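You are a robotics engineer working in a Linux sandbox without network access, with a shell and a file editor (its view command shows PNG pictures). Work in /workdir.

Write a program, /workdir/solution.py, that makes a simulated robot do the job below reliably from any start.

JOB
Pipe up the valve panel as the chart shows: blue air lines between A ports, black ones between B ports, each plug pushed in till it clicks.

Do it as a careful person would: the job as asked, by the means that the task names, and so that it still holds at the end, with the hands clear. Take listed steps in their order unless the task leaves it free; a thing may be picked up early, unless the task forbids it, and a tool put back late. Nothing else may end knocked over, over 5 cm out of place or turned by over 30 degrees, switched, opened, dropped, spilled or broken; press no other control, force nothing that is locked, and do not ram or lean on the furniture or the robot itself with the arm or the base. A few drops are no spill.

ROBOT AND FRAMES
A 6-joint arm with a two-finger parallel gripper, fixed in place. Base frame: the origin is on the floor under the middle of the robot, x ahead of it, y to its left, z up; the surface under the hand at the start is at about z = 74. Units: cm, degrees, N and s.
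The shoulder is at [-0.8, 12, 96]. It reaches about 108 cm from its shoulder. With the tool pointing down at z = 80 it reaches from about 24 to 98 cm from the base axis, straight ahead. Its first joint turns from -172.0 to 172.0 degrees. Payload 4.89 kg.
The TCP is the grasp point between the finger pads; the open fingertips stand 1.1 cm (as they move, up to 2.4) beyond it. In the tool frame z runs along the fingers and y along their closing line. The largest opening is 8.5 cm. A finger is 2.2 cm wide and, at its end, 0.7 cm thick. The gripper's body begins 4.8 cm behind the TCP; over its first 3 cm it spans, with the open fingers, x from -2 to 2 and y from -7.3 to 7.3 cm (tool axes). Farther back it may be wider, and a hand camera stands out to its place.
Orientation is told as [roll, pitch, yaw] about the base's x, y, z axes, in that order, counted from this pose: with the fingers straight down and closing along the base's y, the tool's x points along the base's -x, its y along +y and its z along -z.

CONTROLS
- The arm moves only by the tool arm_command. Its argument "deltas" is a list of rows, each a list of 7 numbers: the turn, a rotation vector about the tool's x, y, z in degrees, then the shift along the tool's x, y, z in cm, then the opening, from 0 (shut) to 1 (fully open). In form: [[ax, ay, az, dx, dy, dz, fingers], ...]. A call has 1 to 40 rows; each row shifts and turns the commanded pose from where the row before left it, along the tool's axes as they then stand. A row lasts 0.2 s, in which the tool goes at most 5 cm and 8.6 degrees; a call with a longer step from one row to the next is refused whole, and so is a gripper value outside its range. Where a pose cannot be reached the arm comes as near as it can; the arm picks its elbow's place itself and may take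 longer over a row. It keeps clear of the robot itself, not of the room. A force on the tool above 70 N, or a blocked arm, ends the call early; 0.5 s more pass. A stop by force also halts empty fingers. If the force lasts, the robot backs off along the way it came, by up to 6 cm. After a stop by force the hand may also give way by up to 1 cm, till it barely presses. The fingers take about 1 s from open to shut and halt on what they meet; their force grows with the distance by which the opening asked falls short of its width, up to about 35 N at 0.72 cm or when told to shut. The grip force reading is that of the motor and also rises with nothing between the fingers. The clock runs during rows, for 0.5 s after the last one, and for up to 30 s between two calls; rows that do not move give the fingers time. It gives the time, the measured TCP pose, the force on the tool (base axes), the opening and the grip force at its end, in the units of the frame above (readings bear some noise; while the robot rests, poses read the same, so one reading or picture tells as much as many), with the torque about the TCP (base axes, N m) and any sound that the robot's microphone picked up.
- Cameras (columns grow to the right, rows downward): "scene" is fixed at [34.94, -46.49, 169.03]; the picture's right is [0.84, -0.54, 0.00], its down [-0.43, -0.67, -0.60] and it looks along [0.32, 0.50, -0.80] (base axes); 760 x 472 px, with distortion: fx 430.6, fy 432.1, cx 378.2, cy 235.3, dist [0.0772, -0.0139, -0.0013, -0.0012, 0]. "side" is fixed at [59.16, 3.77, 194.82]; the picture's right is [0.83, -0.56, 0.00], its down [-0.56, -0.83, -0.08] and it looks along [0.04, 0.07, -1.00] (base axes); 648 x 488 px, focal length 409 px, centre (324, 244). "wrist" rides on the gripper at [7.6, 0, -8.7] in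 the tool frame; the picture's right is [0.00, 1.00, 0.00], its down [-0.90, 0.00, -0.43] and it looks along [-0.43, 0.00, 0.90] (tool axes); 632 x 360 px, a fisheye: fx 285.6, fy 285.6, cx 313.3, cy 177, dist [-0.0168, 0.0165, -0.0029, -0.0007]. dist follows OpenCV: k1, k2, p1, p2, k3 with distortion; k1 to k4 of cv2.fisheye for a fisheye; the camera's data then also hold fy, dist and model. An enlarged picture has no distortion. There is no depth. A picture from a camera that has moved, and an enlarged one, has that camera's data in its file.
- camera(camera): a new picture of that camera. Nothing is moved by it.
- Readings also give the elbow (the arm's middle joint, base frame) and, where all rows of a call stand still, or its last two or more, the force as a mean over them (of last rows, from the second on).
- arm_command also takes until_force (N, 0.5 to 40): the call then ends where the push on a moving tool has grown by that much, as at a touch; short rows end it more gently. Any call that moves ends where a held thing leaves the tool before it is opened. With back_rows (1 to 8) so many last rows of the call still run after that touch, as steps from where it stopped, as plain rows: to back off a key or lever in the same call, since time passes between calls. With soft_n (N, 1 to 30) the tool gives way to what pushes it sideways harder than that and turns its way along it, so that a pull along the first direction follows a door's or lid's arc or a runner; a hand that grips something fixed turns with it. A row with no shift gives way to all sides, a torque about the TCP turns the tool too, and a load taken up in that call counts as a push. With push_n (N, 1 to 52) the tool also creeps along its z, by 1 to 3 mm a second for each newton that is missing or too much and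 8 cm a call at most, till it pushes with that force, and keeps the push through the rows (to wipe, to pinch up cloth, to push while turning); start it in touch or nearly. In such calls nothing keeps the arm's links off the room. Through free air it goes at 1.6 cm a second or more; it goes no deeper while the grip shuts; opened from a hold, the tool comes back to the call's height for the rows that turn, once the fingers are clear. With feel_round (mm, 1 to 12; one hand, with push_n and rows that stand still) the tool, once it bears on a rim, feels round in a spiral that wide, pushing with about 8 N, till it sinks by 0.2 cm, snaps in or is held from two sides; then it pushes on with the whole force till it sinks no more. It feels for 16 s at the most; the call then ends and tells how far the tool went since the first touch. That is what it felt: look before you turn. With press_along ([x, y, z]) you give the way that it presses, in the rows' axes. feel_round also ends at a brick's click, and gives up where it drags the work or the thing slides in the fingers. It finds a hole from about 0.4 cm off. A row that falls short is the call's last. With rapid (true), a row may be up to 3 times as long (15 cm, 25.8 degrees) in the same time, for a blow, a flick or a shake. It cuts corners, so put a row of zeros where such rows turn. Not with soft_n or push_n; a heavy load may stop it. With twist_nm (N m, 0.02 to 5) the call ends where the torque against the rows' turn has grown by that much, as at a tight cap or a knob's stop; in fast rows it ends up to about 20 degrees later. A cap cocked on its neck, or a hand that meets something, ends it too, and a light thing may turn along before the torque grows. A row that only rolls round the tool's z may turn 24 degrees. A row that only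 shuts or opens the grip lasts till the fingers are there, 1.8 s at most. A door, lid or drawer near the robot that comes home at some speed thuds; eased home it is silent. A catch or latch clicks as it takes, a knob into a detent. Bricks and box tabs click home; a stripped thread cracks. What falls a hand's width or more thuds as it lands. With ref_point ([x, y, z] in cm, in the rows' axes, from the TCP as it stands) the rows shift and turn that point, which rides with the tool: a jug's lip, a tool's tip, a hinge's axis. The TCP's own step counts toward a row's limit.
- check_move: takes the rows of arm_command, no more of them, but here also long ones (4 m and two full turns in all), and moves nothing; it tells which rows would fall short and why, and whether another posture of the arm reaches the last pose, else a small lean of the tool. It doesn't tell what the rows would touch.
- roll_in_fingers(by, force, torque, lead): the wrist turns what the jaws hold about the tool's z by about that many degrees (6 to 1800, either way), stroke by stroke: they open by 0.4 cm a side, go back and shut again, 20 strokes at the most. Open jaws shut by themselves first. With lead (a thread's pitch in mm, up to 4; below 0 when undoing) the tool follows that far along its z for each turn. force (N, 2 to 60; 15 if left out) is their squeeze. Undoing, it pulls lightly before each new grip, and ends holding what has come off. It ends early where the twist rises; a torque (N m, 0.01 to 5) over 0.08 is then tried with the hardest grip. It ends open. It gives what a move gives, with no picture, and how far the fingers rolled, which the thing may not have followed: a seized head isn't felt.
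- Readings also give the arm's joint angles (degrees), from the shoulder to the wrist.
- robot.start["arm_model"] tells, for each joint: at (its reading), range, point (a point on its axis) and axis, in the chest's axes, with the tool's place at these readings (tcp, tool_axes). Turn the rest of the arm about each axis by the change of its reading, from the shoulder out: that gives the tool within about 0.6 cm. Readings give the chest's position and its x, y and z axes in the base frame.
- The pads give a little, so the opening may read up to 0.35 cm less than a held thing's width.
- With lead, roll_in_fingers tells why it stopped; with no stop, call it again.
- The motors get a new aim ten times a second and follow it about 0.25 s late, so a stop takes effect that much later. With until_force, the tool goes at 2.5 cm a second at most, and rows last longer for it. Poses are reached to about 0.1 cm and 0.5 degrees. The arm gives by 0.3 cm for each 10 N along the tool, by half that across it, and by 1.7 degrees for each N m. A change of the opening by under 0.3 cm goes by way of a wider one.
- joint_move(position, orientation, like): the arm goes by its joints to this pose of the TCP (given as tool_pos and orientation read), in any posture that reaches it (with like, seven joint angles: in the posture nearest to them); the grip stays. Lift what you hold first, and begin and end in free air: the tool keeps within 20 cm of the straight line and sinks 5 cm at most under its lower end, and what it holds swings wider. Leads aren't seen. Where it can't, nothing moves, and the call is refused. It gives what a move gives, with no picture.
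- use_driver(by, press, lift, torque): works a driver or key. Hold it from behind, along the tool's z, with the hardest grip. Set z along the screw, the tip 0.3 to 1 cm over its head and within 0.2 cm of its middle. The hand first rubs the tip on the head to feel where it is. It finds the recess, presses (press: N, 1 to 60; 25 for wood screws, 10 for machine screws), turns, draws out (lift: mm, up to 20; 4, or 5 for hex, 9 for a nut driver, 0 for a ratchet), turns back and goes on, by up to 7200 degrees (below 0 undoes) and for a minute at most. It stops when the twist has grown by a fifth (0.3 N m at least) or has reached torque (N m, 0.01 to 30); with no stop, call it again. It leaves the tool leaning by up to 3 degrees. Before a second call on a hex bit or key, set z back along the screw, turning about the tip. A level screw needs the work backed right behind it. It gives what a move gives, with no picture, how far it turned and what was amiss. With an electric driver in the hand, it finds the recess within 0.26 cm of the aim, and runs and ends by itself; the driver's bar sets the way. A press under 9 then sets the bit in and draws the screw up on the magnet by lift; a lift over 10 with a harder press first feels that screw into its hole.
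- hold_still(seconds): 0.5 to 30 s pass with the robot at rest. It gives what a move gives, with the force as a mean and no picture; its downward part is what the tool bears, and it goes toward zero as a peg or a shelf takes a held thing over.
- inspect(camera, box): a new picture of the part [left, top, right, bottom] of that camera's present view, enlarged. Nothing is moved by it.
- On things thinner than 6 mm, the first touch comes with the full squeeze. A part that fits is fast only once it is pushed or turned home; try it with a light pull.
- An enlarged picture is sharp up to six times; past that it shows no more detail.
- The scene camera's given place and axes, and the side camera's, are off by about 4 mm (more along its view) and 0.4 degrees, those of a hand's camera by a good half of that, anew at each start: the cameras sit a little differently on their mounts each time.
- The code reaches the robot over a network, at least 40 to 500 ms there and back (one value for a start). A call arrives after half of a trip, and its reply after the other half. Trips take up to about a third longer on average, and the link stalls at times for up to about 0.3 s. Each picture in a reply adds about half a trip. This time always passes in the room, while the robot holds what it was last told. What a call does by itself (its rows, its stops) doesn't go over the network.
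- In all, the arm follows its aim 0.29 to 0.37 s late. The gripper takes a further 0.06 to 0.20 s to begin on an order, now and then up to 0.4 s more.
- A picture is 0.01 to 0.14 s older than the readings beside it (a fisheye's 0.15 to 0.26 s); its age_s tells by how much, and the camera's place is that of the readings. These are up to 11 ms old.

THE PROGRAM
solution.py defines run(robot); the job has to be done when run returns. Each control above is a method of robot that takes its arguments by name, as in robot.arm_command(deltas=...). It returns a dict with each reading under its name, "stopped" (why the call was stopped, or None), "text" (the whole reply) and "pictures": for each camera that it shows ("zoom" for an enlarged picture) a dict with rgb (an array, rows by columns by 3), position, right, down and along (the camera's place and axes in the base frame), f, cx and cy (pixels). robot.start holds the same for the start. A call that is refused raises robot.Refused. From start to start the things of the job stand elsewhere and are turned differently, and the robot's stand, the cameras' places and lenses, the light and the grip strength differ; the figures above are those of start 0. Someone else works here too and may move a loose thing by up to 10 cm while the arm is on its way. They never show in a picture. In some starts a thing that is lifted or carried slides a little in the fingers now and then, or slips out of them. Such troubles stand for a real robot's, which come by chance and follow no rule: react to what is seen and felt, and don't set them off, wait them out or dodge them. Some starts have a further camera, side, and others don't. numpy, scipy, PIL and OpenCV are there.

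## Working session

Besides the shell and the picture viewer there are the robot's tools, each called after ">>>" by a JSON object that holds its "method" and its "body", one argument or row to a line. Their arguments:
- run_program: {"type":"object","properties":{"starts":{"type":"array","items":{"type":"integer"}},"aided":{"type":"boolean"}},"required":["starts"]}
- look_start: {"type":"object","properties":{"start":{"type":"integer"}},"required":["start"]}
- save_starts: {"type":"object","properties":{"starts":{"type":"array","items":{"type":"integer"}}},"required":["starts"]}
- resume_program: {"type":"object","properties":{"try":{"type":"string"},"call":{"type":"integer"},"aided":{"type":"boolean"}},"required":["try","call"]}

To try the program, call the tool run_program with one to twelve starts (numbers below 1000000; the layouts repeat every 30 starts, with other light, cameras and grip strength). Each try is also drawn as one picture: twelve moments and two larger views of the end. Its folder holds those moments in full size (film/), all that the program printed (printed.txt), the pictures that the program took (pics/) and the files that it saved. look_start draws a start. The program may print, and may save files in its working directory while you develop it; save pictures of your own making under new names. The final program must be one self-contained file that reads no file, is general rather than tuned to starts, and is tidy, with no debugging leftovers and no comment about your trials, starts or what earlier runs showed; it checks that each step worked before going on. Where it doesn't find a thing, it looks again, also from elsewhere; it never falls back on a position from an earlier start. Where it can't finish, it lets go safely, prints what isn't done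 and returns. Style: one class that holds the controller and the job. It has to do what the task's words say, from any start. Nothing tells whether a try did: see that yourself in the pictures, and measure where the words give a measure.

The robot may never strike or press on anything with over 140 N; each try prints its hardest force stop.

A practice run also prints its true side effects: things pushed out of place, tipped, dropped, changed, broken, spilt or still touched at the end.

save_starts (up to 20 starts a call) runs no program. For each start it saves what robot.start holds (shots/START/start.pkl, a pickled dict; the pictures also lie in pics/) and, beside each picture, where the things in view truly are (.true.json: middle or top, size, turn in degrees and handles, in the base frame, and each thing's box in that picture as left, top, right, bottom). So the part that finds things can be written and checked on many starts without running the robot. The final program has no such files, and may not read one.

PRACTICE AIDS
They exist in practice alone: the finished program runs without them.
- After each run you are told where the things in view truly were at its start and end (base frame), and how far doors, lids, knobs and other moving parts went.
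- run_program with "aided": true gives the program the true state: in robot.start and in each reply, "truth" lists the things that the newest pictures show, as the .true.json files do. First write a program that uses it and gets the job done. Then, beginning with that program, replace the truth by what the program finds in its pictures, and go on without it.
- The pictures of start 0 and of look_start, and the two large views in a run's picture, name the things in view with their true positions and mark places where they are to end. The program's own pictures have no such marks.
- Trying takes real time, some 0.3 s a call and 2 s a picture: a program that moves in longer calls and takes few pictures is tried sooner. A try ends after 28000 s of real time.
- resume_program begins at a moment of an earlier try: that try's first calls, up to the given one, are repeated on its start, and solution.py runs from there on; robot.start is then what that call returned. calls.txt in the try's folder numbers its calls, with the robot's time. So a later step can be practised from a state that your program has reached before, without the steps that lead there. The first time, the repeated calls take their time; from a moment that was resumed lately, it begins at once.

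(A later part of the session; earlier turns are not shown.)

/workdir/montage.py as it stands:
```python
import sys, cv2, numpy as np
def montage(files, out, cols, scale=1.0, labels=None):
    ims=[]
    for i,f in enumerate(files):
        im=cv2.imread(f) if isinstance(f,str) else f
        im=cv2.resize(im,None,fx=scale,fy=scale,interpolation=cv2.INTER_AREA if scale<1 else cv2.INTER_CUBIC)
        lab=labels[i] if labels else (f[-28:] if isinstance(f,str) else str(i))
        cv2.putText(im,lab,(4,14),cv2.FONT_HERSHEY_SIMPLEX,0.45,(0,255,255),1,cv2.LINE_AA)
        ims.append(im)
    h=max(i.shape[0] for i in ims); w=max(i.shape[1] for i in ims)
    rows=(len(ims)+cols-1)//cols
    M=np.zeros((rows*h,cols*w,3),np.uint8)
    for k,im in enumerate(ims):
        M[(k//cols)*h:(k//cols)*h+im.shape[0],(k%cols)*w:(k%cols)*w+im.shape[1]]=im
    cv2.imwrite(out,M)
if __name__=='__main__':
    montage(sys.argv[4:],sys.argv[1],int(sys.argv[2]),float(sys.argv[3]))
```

View /workdir/tmp/m.png

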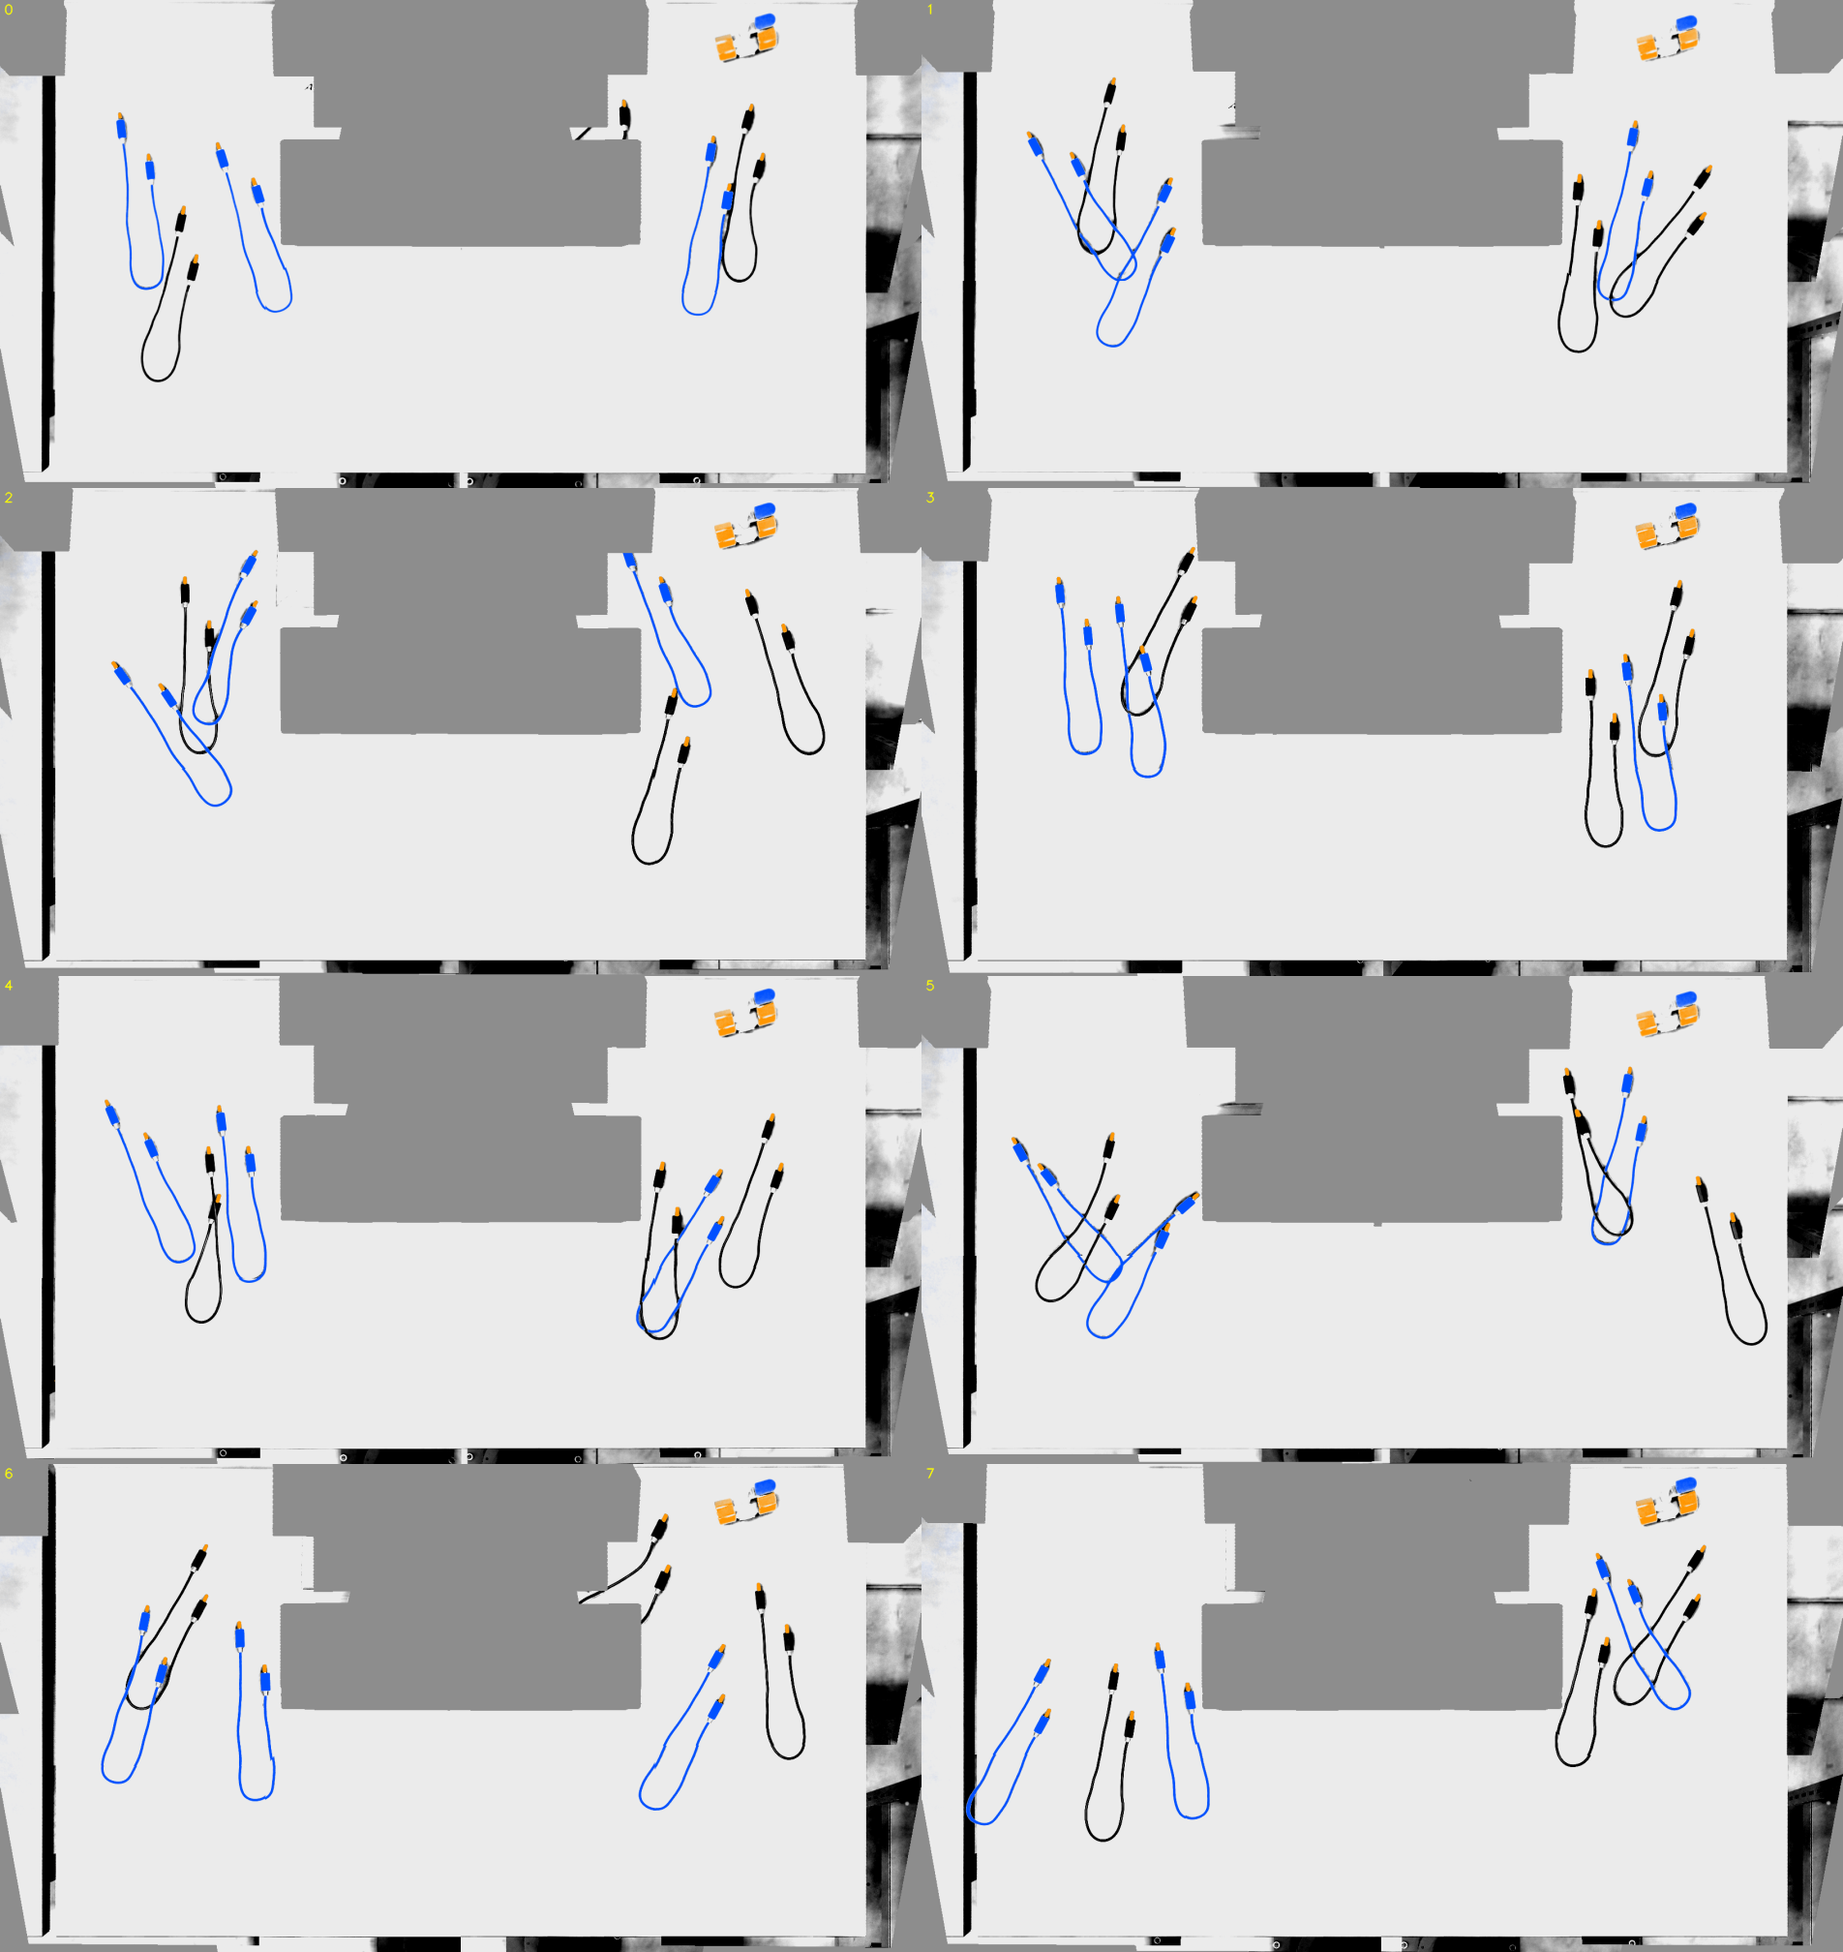

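```bash
cd /workdir && ls && cat src/a_head.py
```

```text
ba.py
cam.py
lib.py
montage.py
pics
replay.py
runs
shots
solution.py
src
start0
t1.py
t2.py
t3.py
t4.py
t5.py
t6.py
tmp
"""Pipes up the valve panel: finds it, reads the chart, then plugs in line after line.

All planning is done in the panel's frame: the origin lies on the floor under the middle of the
row of ports, x points into the panel, y to the left and z up. Lengths are in cm, angles in degrees.
A hand pose is (x, y, z, yaw, pitch); at pitch 0 the fingers point down, below 0 they lean ahead.
"""
from types import SimpleNamespace

import cv2
import numpy as np
from scipy import ndimage
from scipy.optimize import least_squares
from scipy.spatial.transform import Rotation

BENCH = 74.0
FINGERS_DOWN = np.diag([-1.0, 1.0, -1.0])

# The panel: six blocks, each with an A port and, to its right, a B port.
PORT_Y = np.array([22.9, 19.1, 14.5, 10.7, 5.4, 1.6, -2.3, -6.1, -10.0, -13.8, -19.1, -22.9])
PORT_Z = BENCH + 3.6
LETTER_Z = BENCH + 5.17
PORTS = np.stack([0 * PORT_Y, PORT_Y, 0 * PORT_Y + PORT_Z], 1)

# What stands on the bench, as boxes (lowest corner, highest corner): base plate, blocks, solenoids,
# the leaning chart in steps, and the wall.
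FIXTURES = np.array(
    [[(0.0, -26.3, 0.0), (15.2, 26.3, 0.9)], [(0.0, -24.9, 0.0), (12.6, 24.9, 8.0)],
     [(1.1, -13.8, 0.0), (10.6, 5.5, 10.6)], [(17.5, -21.3, 0.0), (33.5, 21.3, 0.3)]]
    + [[(17.5 + 1.4 * i, -21.3, 0.0 if i == 0 else 6.5 + 3.5 * i), (20.5 + 1.4 * i, 21.3, 10.0 + 3.5 * i)]
       for i in range(8)]
    + [[(36.0, -90.0, 0.0), (60.0, 90.0, 120.0)]]) + (0.0, 0.0, BENCH)

UPPER_ARM, FOREARM, WRIST_SIDE, WRIST_LINK, HAND_LENGTH = 42.5, 39.2, 13.3, 10.0, 24.2
TIP_AHEAD = 2.4                              # of the TCP, with the fingers nearly shut
SURVEY_BOX = (180, 0, 450, 260)


def attitude(yaw, pitch=0.0):
    """The tool's axes (columns) for a hand pose."""
    return Rotation.from_euler("yz", [pitch, yaw], degrees=True).as_matrix() @ FINGERS_DOWN


def heading(angle):
    return np.array([np.cos(np.radians(angle)), np.sin(np.radians(angle))])


def wrapped(angle):
    return (angle + 180.0) % 360.0 - 180.0


def project(view, points):
    """Pixels of points, in a fisheye or an enlarged (pinhole) picture."""
    q = (np.asarray(points, float) - view.eye) @ view.axes.T
    if view.dist is None:
        return q[..., :2] / np.maximum(q[..., 2:], 1e-6) * view.f + view.centre
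    radius = np.linalg.norm(q[..., :2], axis=-1, keepdims=True) + 1e-9
    angle = np.arctan2(radius, q[..., 2:])
    bent = angle * np.polyval([*view.dist[::-1], 1.0], angle ** 2)
    return q[..., :2] * bent / radius * view.f + view.centre


def rays(view, pixels):
    """Unit directions of pixels."""
    flat = (np.asarray(pixels, float) - view.centre) / view.f
    radius = np.linalg.norm(flat, axis=-1, keepdims=True) + 1e-9
    angle = np.arctan(radius) if view.dist is None else radius
    if view.dist is not None:
        for _ in range(6):
            angle = radius / np.polyval([*view.dist[::-1], 1.0], angle ** 2)
    return np.concatenate([flat * np.sin(angle) / radius, np.cos(angle)], -1) @ view.axes


def on_plane(view, pixels, axis, value):
    """Where pixels lie if one coordinate is known."""
    ray = rays(view, pixels)
    return view.eye + ray * ((value - view.eye[axis]) / ray[..., axis])[..., None]


def sample(view, points):
    """The picture's colours at a grid of points; 0 outside the picture."""
    pixels = project(view, points).astype(np.float32)
    return cv2.remap(view.rgb, pixels[..., 0], pixels[..., 1], cv2.INTER_LINEAR).astype(np.float32)


def grid(centre, across, down, width, height, step):
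    """Points of a flat patch, in rows and columns."""
    u = np.linspace(-width / 2, width / 2, int(round(width / step)) + 1)
    v = np.linspace(-height / 2, height / 2, int(round(height / step)) + 1)
    return np.asarray(centre) + u[None, :, None] * np.asarray(across) + v[:, None, None] * np.asarray(down)


def blueness(rgb):
    """Above 0 for blue, below 0 for brass, whatever the brightness."""
    level = np.log(rgb.astype(np.float32) + 10.0)
    return level[..., 2] - (level[..., 0] + level[..., 1]) / 2


def ramp(value, zero, one):
    return np.clip((value - zero) / (one - zero), 0.0, 1.0)


def corners(box):
    return np.array([(x, y, z) for x in box[:, 0] for y in box[:, 1] for z in box[:, 2]])


def box_distance(points, boxes):
    """How far each point is from the nearest box; below 0 inside one."""
    beyond = np.maximum(boxes[:, 0] - points[..., None, :], points[..., None, :] - boxes[:, 1])
    return (np.linalg.norm(np.maximum(beyond, 0), axis=-1) + np.minimum(beyond.max(-1), 0)).min(-1)


class Piper:
    def __init__(self, robot):
        self.robot = robot
        self.reading = robot.start
        self.origin = np.zeros(3)            # the panel's frame in the base frame
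        self.turn = 0.0
        self.camera_error = np.zeros(6)      # shift and turn of the hand camera, in its own axes
        self.mount = None                    # the hand camera's given place and axes in the tool frame
        self.opening = 1.0
        self.aim = self.measured()           # the commanded position and axes
        self.yaw = 0.0                       # the commanded yaw, counted on past half turns
        self.heard = []

    # ---------------------------------------------------------------- frames and motion

    def frame(self):
        return Rotation.from_euler("z", self.turn, degrees=True).as_matrix()

    def set_frame(self, origin, turn):
        position, axes = self.frame() @ self.aim[0] + self.origin, self.frame() @ self.aim[1]
        self.yaw += wrapped(self.turn - turn)
        self.origin, self.turn = np.asarray(origin, float), turn
        self.aim = self.frame().T @ (position - self.origin), self.frame().T @ axes

    def measured(self, reading=None):
        reading = reading or self.reading
        axes = Rotation.from_euler("xyz", reading["orientation"], degrees=True).as_matrix() @ FINGERS_DOWN
        return self.frame().T @ (np.array(reading["tool_pos"]) - self.origin), self.frame().T @ axes

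    def pose(self):
        """The commanded pose as (x, y, z, yaw, pitch)."""
        position, axes = self.aim
        yaw = np.degrees(np.arctan2(-axes[0, 1], axes[1, 1]))
        pitch = np.degrees(np.arctan2(axes[2, 0], -axes[2, 2]))
        return np.array([*position, self.yaw + wrapped(yaw - self.yaw), pitch])

    def force(self):
        return self.frame().T @ np.array(self.reading.get("mean force", self.reading["force"]))

    def steps(self, poses, speed):
        """Rows that lead through poses, each with the commanded pose and yaw after it."""
        position, axes = self.aim
        last, steps = self.pose(), []
        for pose in np.array(poses, float):
            change = pose - last
            count = int(np.ceil(max(np.linalg.norm(change[:3]) / speed, np.linalg.norm(change[3:]) / 7.5, 1)))
            for between in np.linspace(last, pose, count + 1)[1:]:
                new_axes = attitude(*between[3:])
                turn = Rotation.from_matrix(axes.T @ new_axes).as_rotvec(degrees=True)
                row = [*turn, *(axes.T @ (between[:3] - position)), self.opening]
                position, axes = between[:3], new_axes
                steps.append(([float(v) for v in row], (position, axes), between[3]))
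            last = pose
        return steps

    def move(self, *poses, speed=4.5, rest=0, **options):
        """Goes through poses at speed cm a row, then rests some rows. False if it ended early."""
        steps = self.steps(poses, speed)
        steps += [([0.0] * 6 + [self.opening], *steps[-1][1:])] * rest
        for first in range(0, len(steps), 40):
            part = steps[first:first + 40]
            self.reading = self.robot.arm_command(deltas=[step[0] for step in part], **options)
            if self.reading.get("heard"):
                self.heard.append(self.reading["heard"])
            position, axes = self.measured()
            off = Rotation.from_matrix(part[-1][1][1].T @ axes).magnitude()
            if self.reading["stopped"] or np.linalg.norm(position - part[-1][1][0]) > 1.5 or off > 0.06:
                nearest = min(part, key=lambda step: np.linalg.norm(step[1][0] - position)
                              + 10 * np.linalg.norm(step[1][1] - axes))
                straight = np.linalg.norm(nearest[1][1] - axes) < 0.04
                self.aim, self.yaw = (position, nearest[1][1] if straight else axes), nearest[2]
                return False
            self.aim, self.yaw = part[-1][1:]
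        return True

    def arm_at(self, pose):
        """The arm for a hand pose: its stretch, shoulder angle, wrist roll and balls that cover its links."""
        hub = self.frame().T @ (np.r_[self.robot.start["arm_model"]["point"][0][:2], 0.0]
                                + self.robot.start["chest position"] - self.origin)
        axes = attitude(*pose[3:])
        outer = pose[:3] - HAND_LENGTH * axes[:, 2]
        radius = max(np.linalg.norm((outer - hub)[:2]), WRIST_SIDE + 0.1)
        bearing = np.degrees(np.arctan2(*(outer - hub)[1::-1]) - np.arcsin(WRIST_SIDE / radius))
        ahead, left = np.r_[heading(bearing), 0.0], np.r_[heading(bearing + 90), 0.0]
        link = np.cross(axes[:, 2], left)
        inner = outer - WRIST_LINK * link / np.linalg.norm(link)
        out, up = (inner - hub) @ ahead, (inner - hub)[2]
        stretch = np.hypot(out, up)
        spread = np.arccos(np.clip((UPPER_ARM ** 2 + stretch ** 2 - FOREARM ** 2) / (2 * UPPER_ARM * stretch), -1, 1))
        shoulder = np.arctan2(out, up) - spread
        elbow = hub + UPPER_ARM * (np.sin(shoulder) * ahead + (0, 0, np.cos(shoulder)))
        balls = np.concatenate([np.linspace(pose[:3] - 14 * axes[:, 2], outer, 3), np.linspace(outer, inner, 3),
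                                np.linspace(inner, inner - 15 * left, 4),
                                np.linspace(inner - WRIST_SIDE * left, elbow, 6)])
        return SimpleNamespace(stretch=stretch, shoulder=np.degrees(shoulder), roll=bearing - pose[3], balls=balls)

    def cramped(self, pose):
        arm = self.arm_at(np.asarray(pose, float))
        return arm.shoulder < -24 or arm.stretch < 19

    def clearance(self, pose, width=3.0):
        """The least gap between the fixtures and the hand or arm; below 0 also if out of reach."""
        pose = np.asarray(pose, float)
        arm = self.arm_at(pose)
        if arm.stretch > UPPER_ARM + FOREARM - 0.8 or self.cramped(pose):
            return -10.0
        half = width / 2
        hand = [(x, side * y, z, radius) for side in (-1, 1) for x, y, z, radius in (
            (-0.7, half + 0.4, 2.0, 0.45), (0.7, half + 0.4, 2.0, 0.45), (-0.3, half + 0.8, 0.7, 0.9),
            (0.3, half + 0.8, 0.7, 0.9), (0, half + 1.0, -1.5, 1.5), (0, half + 2.5, -2.8, 1.6),
            (0, 5.2, -4.5, 1.9), (0, 2.0, -5.5, 2.1), (0, 5.2, -8.5, 1.9), (-4.2, 1.0, -9.0, 2.0))]
        hand = np.array(hand + [(0, 0, -10.5, 4.2), (8.0, 0, -9.5, 2.6), (-4.2, 0, -13.0, 2.6)])
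        return min((box_distance(pose[:3] + hand[:, :3] @ attitude(*pose[3:]).T, FIXTURES) - hand[:, 3]).min(),
                   box_distance(arm.balls, FIXTURES).min() - 5.5)

    def eased(self, pose):
        """The pose, leant back and pushed out as far as it takes to keep the arm off its own stand."""
        pose = np.array(pose, float)
        for _ in range(30):
            if not self.cramped(pose):
                break
            pose += (0, 0, 0, 0, 3) if pose[4] < 24 and abs(pose[3]) < 50 else (1, 0, 0, 0, 0)
        return pose

    def travel(self, *poses, **options):
        """A move through free air, over the panel and round the chart."""
        path, last = [], self.pose()
        for pose in np.array(poses, float):
            count = int(np.linalg.norm(pose[:3] - last[:3]) // 8) + 1
            for between in np.linspace(last, pose, count + 1)[1:-1]:
                between = self.eased(between)
                for _ in range(20):
                    if self.cramped(between) or self.clearance(between, 8.5 * self.opening) > 1.5:
                        break
                    between += (-1.5, 0, 1.0 * (between[2] < BENCH + 18), 0, 0)
                path.append(between)
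            path.append(pose)
            last = pose
        return self.move(*path, **options)

    def grip(self, width):
        self.opening = float(width / 8.5)
        self.move(self.pose(), rest=1)

    # ---------------------------------------------------------------- the hand camera

    def view_of(self, picture, error=None):
        """A picture with its camera in the panel's frame, corrected for the error of its mount."""
        error = self.camera_error if error is None else error
        u, _, v = np.linalg.svd(np.array([picture["right"], picture["down"], picture["along"]], float))
        axes = u @ v @ self.frame()
        eye = self.frame().T @ (np.asarray(picture["position"]) - self.origin) + error[:3] @ axes
        return SimpleNamespace(
            rgb=np.ascontiguousarray(picture["rgb"]), picture=picture, eye=eye,
            axes=Rotation.from_rotvec(error[3:], degrees=True).as_matrix() @ axes,
            f=np.array([picture["f"], picture.get("fy", picture["f"])]),
            centre=np.array([picture["cx"], picture["cy"]]),
            dist=np.array(picture["dist"]) if picture.get("model") == "fisheye" else None,
            reading=self.reading)

    def mount_of(self, view):
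        """The camera's corrected place and axes in the tool frame."""
        position, axes = self.measured(view.reading)
        view = self.view_of(view.picture)
        return axes.T @ (view.eye - position), view.axes @ axes

    def look(self, box=None):
        if box is None:
            return self.view_of(self.robot.camera(camera="wrist")["pictures"]["wrist"])
        return self.view_of(self.robot.inspect(camera="wrist", box=list(box))["pictures"]["zoom"])

    def viewpoint(self, target, heights):
        """A pose in reach from which the survey box shows target, from as nearly above as may be."""
        options = []
        for height in heights:
            for back in np.arange(-12, 31, 3.0):
                for inward in (0, 5, 10):
                    eye = np.array([target[0] - back, target[1] - np.sign(target[1]) * inward, BENCH + height])
                    pitch = 16.0 - np.degrees(np.arctan2(back, height))
                    pose = np.r_[eye - attitude(0, pitch) @ self.mount[0], 0, pitch]
                    options.append((abs(back - 6) + 3 * inward + 2 * (heights[0] - height), pose))
        options.sort(key=lambda option: option[0])
        return next((pose for _, pose in options if self.clearance(pose, 8.5) > 3), None)

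    # ---------------------------------------------------------------- finding the panel

    @staticmethod
    def match_panel(view):
        """The panel's place and turn from its row of blue A labels and brass ports, or None."""
        tint = blueness(cv2.GaussianBlur(view.rgb, (0, 0), 0.7))
        tint -= ndimage.median_filter(tint[::3, ::3], 9).repeat(3, 0).repeat(3, 1)[:tint.shape[0], :tint.shape[1]]
        _, _, stats, centres = cv2.connectedComponentsWithStats(
            cv2.dilate((tint > 0.25).astype(np.uint8), np.ones((3, 3), np.uint8)))
        spots = on_plane(view, centres[1:][stats[1:, 4] < 500], 2, LETTER_Z)[:, :2]
        spots = spots[np.linalg.norm(spots - view.eye[:2], axis=1) < 90]
        labels, best = PORT_Y[::2], (0.0, None)
        for left in spots:
            for right in spots:
                span = np.linalg.norm(left - right)
                along = (left - right) / max(span, 1e-6)
                inward = np.array([along[1], -along[0]])
                if inward @ (left - view.eye[:2]) < 5:
                    continue
                for i, j in zip(*np.nonzero(np.abs(labels[:, None] - labels - span) < 0.08 * span)):
                    scale = span / (labels[i] - labels[j])
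                    middle = left - along * labels[i] * scale
                    ports = middle + PORT_Y[:, None] * along * scale
                    gaps = np.linalg.norm(ports[::2, None] - spots, axis=2).min(1)
                    if np.sum(gaps < 1.0) < 4:
                        continue
                    pixels = project(view, np.c_[ports, PORTS[:, 2]])
                    brass = ndimage.map_coordinates(ndimage.minimum_filter(tint, 5), pixels.T[::-1], order=1)
                    score = ramp(gaps, 1.5, 0.5).sum() + ramp(brass, -0.05, -0.15).sum() / 2
                    if score > best[0]:
                        best = score, (middle, np.degrees(np.arctan2(inward[1], inward[0])))
        return best

    def find_panel(self):
        """Looks round the bench until the panel shows, and takes its frame."""
        hub = np.array(self.robot.start["arm_model"]["point"][0][:2])
        self.move([*self.aim[0][:2], max(self.aim[0][2], 104.0), 0, 0])
        for pitch in (-15, -30):
            for bearing in (0, 35, -35, 65, -65):
                self.move([*(hub + 40 * heading(bearing)), BENCH + 26, bearing, pitch], rest=2)
                score, found = self.match_panel(self.look())
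                log('match', bearing, pitch, score, found)
                if score > 9.5:
                    self.set_frame([*found[0], 0.0], found[1])
                    return
        raise RuntimeError("the valve panel was not found")

    @staticmethod
    def find_port(view, index, reach):
        """The pixel of an empty port's middle, sought within reach of where it should be, or None."""
        step = 0.04
        offsets = grid((0, 0), (1, 0), (0, 1), 1.76, 1.76, step)
        hexagon = np.max([np.abs(offsets @ heading(a)) for a in (0, 60, 120)], 0)
        radius = np.linalg.norm(offsets, axis=-1)
        ring = (ramp(hexagon, 0.70, 0.66) * ramp(hexagon, 0.43, 0.47)).astype(np.float32)
        hole = ramp(radius, 0.37, 0.33).astype(np.float32)
        points = grid(PORTS[index], (0, -1, 0), (0, 0, -1), 1.76 + 2 * reach, 1.76 + 2 * reach, step)
        patch = sample(view, points)
        light = np.log(patch.mean(-1) + 10)
        fit = np.minimum(cv2.matchTemplate(-blueness(patch), ring, cv2.TM_CCOEFF_NORMED),
                         cv2.matchTemplate(-light, hole, cv2.TM_CCOEFF_NORMED))
        row, column = np.unravel_index(np.argmax(fit), fit.shape)
        if fit[row, column] < 0.7:
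            return None
        window = np.s_[row:row + len(hole), column:column + len(hole)]
        light, points = light[window], points[window]
        dark, pale = np.median(light[radius < 0.2]), np.median(light[(radius > 0.42) & (radius < 0.6)])
        weight = ramp(light, 0.3 * dark + 0.7 * pale, 0.7 * dark + 0.3 * pale) * (radius < 0.5)
        return project(view, np.tensordot(weight, points, 2) / weight.sum())

    def adjust(self, views, reach):
        """Fits the panel's frame and the camera's mount to the ports seen in views."""
        sights = []
        for view in views:
            view = self.view_of(view.picture)
            pixels = [self.find_port(view, index, reach) for index in range(len(PORTS))]
            seen = [index for index, pixel in enumerate(pixels) if pixel is not None]
            if seen:
                sights.append((view.picture, PORTS[seen], np.array([pixels[index] for index in seen])))
        if not sights:
            return 0, np.inf

        def misfit(values):
            turn = Rotation.from_euler("z", values[3], degrees=True).as_matrix()
            parts = []
            for picture, ports, pixels in sights:
                view, ports = self.view_of(picture, values[4:]), ports @ turn.T + values[:3]
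                distance = np.linalg.norm(ports - view.eye, axis=1, keepdims=True)
                parts.append(((project(view, ports) - pixels) / view.f * distance / 0.03).ravel())
            return np.concatenate(parts + [values[:3] / 3, values[4:7] / 0.25, values[7:] / 0.3])

        fit = least_squares(misfit, np.r_[np.zeros(4), self.camera_error], loss="soft_l1")
        self.camera_error = fit.x[4:]
        self.set_frame(self.origin + self.frame() @ fit.x[:3], self.turn + fit.x[3])
        return sum(len(sight[1]) for sight in sights), 0.03 * np.median(np.abs(fit.fun[:-9]))

    def calibrate(self):
        """Looks at the ports from several sides, to fix the panel and the camera's mount exactly."""
        views = []
        for y in (13, -13):
            self.move(self.eased([-12, y, BENCH + 16, 0, -28]), rest=2)
            views.append(self.look((190, 10, 440, 230)))
        self.adjust(views, 1.6)
        for pose in ([-9, -10, BENCH + 10, 35, -25], [-6, 0, BENCH + 9, 0, -45], [-9, 10, BENCH + 10, -35, -25],
                     [-6, 3.5, BENCH + 7, 0, 0]):
            self.move(pose, rest=2)
            views.append(self.look((200, 70, 430, 300)))
        count, misfit = self.adjust(views, 0.6)
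        mounts = [self.mount_of(view) for view in views]
        u, _, v = np.linalg.svd(np.mean([mount[1] for mount in mounts], 0))
        self.mount = np.mean([mount[0] for mount in mounts], 0), u @ v
        log('calib', count, misfit, self.origin, self.turn, self.camera_error)
        return count >= 18 and misfit < 0.04
```

```bash
cd /workdir && cat src/b_map.py && cat src/dev_rec.py && cat src/dev_survey.py && cat replay.py && cat t6.py && ls src runs
```

```text
    # ---------------------------------------------------------------- mapping the bench

    def hidden(self, view):
        """The pixels in which the fixtures or the open fingers hide the bench."""
        mask = np.zeros(view.rgb.shape[:2], np.uint8)
        position, axes = self.measured(view.reading)
        half = view.reading["gripper_width"] / 2
        ahead = 1.2 + 1.3 * np.sqrt(max(1 - (half / 4.3) ** 2, 0))
        solids = [corners(box) for box in FIXTURES[:-1]]
        solids += [position + corners(np.array(box)) @ axes.T for side in (-1, 1) for box in (
            [(-1.3, side * (half - 0.2), -3.0), (1.3, side * (half + 1.9), ahead + 0.15)],
            [(-2.1, side * (half - 1.5), -6.0), (2.1, side * 8.0, ahead - 3.4)])]
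        for solid in solids:
            if ((solid - view.eye) @ view.axes[2]).min() > 0.5:
                outline = np.clip(project(view, solid), -3e4, 3e4).astype(np.int32)
                cv2.fillConvexPoly(mask, cv2.convexHull(outline), 1)
        return mask

    def colours(self, view, points, step):
        """Per point: how blue, black and brass it is against the bench, and whether it is in sight."""
        pixels = project(view, points).astype(np.float32)
        seen = cv2.remap(1 - self.hidden(view), pixels[..., 0], pixels[..., 1], cv2.INTER_NEAREST) > 0
        seen = ndimage.binary_erosion(seen, border_value=1)
        if seen.sum() < 400:
            return np.zeros(seen.shape + (4,), np.float32)
        level = np.log(sample(view, points) + 8.0)
        light, tint = level.mean(-1), level[..., 2] - level[..., :2].mean(-1)
        pale = seen & (light >= np.percentile(light[seen], 55))
        bench = seen & (light > np.median(light[pale]) - 0.4) & (np.abs(tint - np.median(tint[pale])) < 0.1)
        coarse = (level.shape[1] // 8, level.shape[0] // 8)
        blurred = [cv2.GaussianBlur(cv2.resize(layer.astype(np.float32), coarse, interpolation=cv2.INTER_AREA),
                                    (0, 0), 0.2 / step) for layer in (bench, bench * light, bench * tint)]
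        usual = [(total + 1e-3 * np.median(layer[pale])) / (blurred[0] + 1e-3)
                 for total, layer in zip(blurred[1:], (light, tint))]
        light, tint = (layer - cv2.resize(mean, layer.shape[::-1]) for layer, mean in zip((light, tint), usual))
        blue, brass = ramp(tint, 0.35, 0.7), ramp(tint, -0.2, -0.45)
        black = ramp(light, -0.4, -0.8) * ramp(tint, 0.5, 0.3) * (1 - brass)
        return np.dstack([blue, black, brass, np.ones_like(blue)]).astype(np.float32) * seen[..., None]

    def mosaic(self, views, low, high, step):
        """A plan of the bench between two corners; each point comes from the view most nearly above it."""
        x, y = np.arange(low[0], high[0], step), np.arange(low[1], high[1], step)
        points = np.dstack(np.broadcast_arrays(x[:, None], y[None, :], BENCH + 0.5))
        layers, slant = np.zeros(points.shape[:2] + (4,), np.float32), np.full(points.shape[:2], np.inf)
        for view in views:
            size = len(view.rgb)
            outline = on_plane(view, [(0, 0), (0, size), (size, 0), (size, size)], 2, BENCH + 0.5)[:, :2]
            first, last = (np.maximum((edge - low) / step, 0).astype(int) for edge in (outline.min(0), outline.max(0)))
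            window = np.s_[first[0]:last[0], first[1]:last[1]]
            if min(points[window].shape[:2]) < 16:
                continue
            colours = self.colours(view, points[window], step)
            away = np.linalg.norm(points[window][..., :2] - view.eye[:2], axis=-1)
            better = (colours[..., 3] > 0) & (away < slant[window])
            layers[window][better], slant[window][better] = colours[better], away[better]
        return SimpleNamespace(layers=layers, low=np.array(low, float), step=step)


class Recorder:
    def __init__(self, robot):
        self._r = robot; self.start = robot.start; self.Refused = robot.Refused; self.log = [('start', {}, self._strip(robot.start))]
    def _strip(self, r):
        r = dict(r)
        r['pictures'] = {k: {**v, 'rgb': cv2.imencode('.png', np.ascontiguousarray(v['rgb']))[1]} for k, v in r.get('pictures', {}).items()}
        return r
    def __getattr__(self, n):
        def call(**k):
            r = getattr(self._r, n)(**k); self.log.append((n, k, self._strip(r))); return r
        return call
    def save(self):
        import pickle; pickle.dump(self.log, open('log.pkl', 'wb'))


def log(*a):
    with open('log.txt', 'a') as f: print(*a, file=f)


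def run(robot):
    np.set_printoptions(precision=2, suppress=True)
    rec = Recorder(robot)
    try:
        p = Piper(rec)
        p.find_panel(); p.calibrate()
        p.move([-12, 0, 84, 0, 0]); p.grip(0); p.move([-12, 0, 77.3, 0, 0]); p.move([-12, 0, 75.5, 0, 0], speed=0.15, until_force=3)
        log('touch', p.measured()[0], p.reading['tool_pos'], p.reading['force'])
        p.opening = 1.0
        p.move([-12, 0, 95, 0, 0])
        ok = p.travel([-2, 0, 106, 0, -42], rest=2); log(ok, p.reading['joint angles'], p.arm_at(p.pose()).shoulder); p.look((170, 50, 460, 300))
        for t in ([-12, 43], [13, 43], [-13, 15], [-13, -15], [-12, -43], [13, -43]):
            pose = p.viewpoint(t, (42, 38, 34))
            ok = p.travel(pose, rest=2)
            log(t, pose, ok, p.reading['joint angles'], p.arm_at(p.pose()).shoulder, p.arm_at(p.pose()).roll)
            if not ok: print(pose, p.reading['text'][-300:])
            p.look(SURVEY_BOX)
    finally:
        rec.save()
import pickle, cv2, numpy as np, importlib.util, sys, types
np.set_printoptions(precision=2, suppress=True, linewidth=170)
def unstrip(r):
    r=dict(r); r['pictures']={k:{**v,'rgb':cv2.imdecode(v['rgb'],1)} for k,v in r['pictures'].items()}; return r
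def loadlog(d): return pickle.load(open(f'runs/{d}/log.pkl','rb'))
def core(*files, quiet=False):
    m=types.ModuleType('core'); src=''.join(open(f).read() for f in files); open('tmp/core_tmp.py','w').write(src)
    exec(compile(src,'tmp/core_tmp.py','exec'),m.__dict__); m.log=(lambda *a:None) if quiet else print; return m
class Fake:
    Refused=type('Refused',(Exception,),{})
    def __init__(s,d): s.log=loadlog(d); s.start=unstrip(s.log[0][2]); s.i=1
    def __getattr__(s,n):
        def call(**k):
            name,kk,r=s.log[s.i]; assert name==n,(s.i,name,n); s.i+=1; return unstrip(r)
        return call
from replay import *
from montage import montage
import time,os
m=core('src/a_head.py','src/b_map.py',quiet=True)
def setup(d):
    fn=f'tmp/sv_{d}.pkl'
    if os.path.exists(fn):
        st=pickle.load(open(fn,'rb')); p=m.Piper.__new__(m.Piper); p.__dict__.update(st[0]); p.robot=types.SimpleNamespace(start=st[2]); return p,st[1]
    f=Fake(d); p=m.Piper(f); p.find_panel(); p.calibrate()
    V=[]
    for n,k,r in f.log[f.i:]:
        if n=='arm_command': p.reading=r
        elif n=='inspect': V.append(p.view_of(unstrip(r)['pictures']['zoom']))
    st=dict(p.__dict__); del st['robot']; pickle.dump((st,V,f.start),open(fn,'wb'))
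    return p,V
def draw(M):
    L=M.layers; im=np.full(L.shape[:2]+(3,),235.,np.float32)*np.where(L[...,3:]>0,1,0.6)
    for k,c in enumerate([(255,80,0),(0,0,0),(0,150,255)]): im=im*(1-L[...,k:k+1])+L[...,k:k+1]*np.array(c)
    return im.astype(np.uint8)
if __name__=='__main__':
    ims=[]
    for d in (1,4,7,11,16,22,26,21):
        p,V=setup(f'010_start{d}'); t=time.time()
        M=p.mosaic(V[1:],(-36,-68),(36,68),0.08); print(time.time()-t)
        ims.append(draw(M)[::-1,::-1].copy())
    montage(ims,'tmp/m.png',2,0.56)
runs:
003_start0
004_start0
005_start0
006_start0
007_start0
008_start0
009_start1
009_start21
009_start6
010_start1
010_start11
010_start16
010_start21
010_start22
010_start26
010_start4
010_start7

src:
a_head.py
b_map.py
dev_rec.py
dev_survey.py
```

```bash
cd /workdir && python3 t6.py && ls tmp | head -100 && nproc && free -g
```

```text
1.7276194095611572
1.3567688465118408
1.449796438217163
1.3946917057037354
1.3669586181640625
1.4320850372314453
1.4714076519012451
1.4317853450775146
core_tmp.py
m.png
m1.png
m2.png
m3.png
sv_010_start1.pkl
sv_010_start11.pkl
sv_010_start16.pkl
sv_010_start21.pkl
sv_010_start22.pkl
sv_010_start26.pkl
sv_010_start4.pkl
sv_010_start7.pkl
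2
               total        used        free      shared  buff/cache   available
Mem:               3           0           3           0           0           3
Swap:              0           0           0
```

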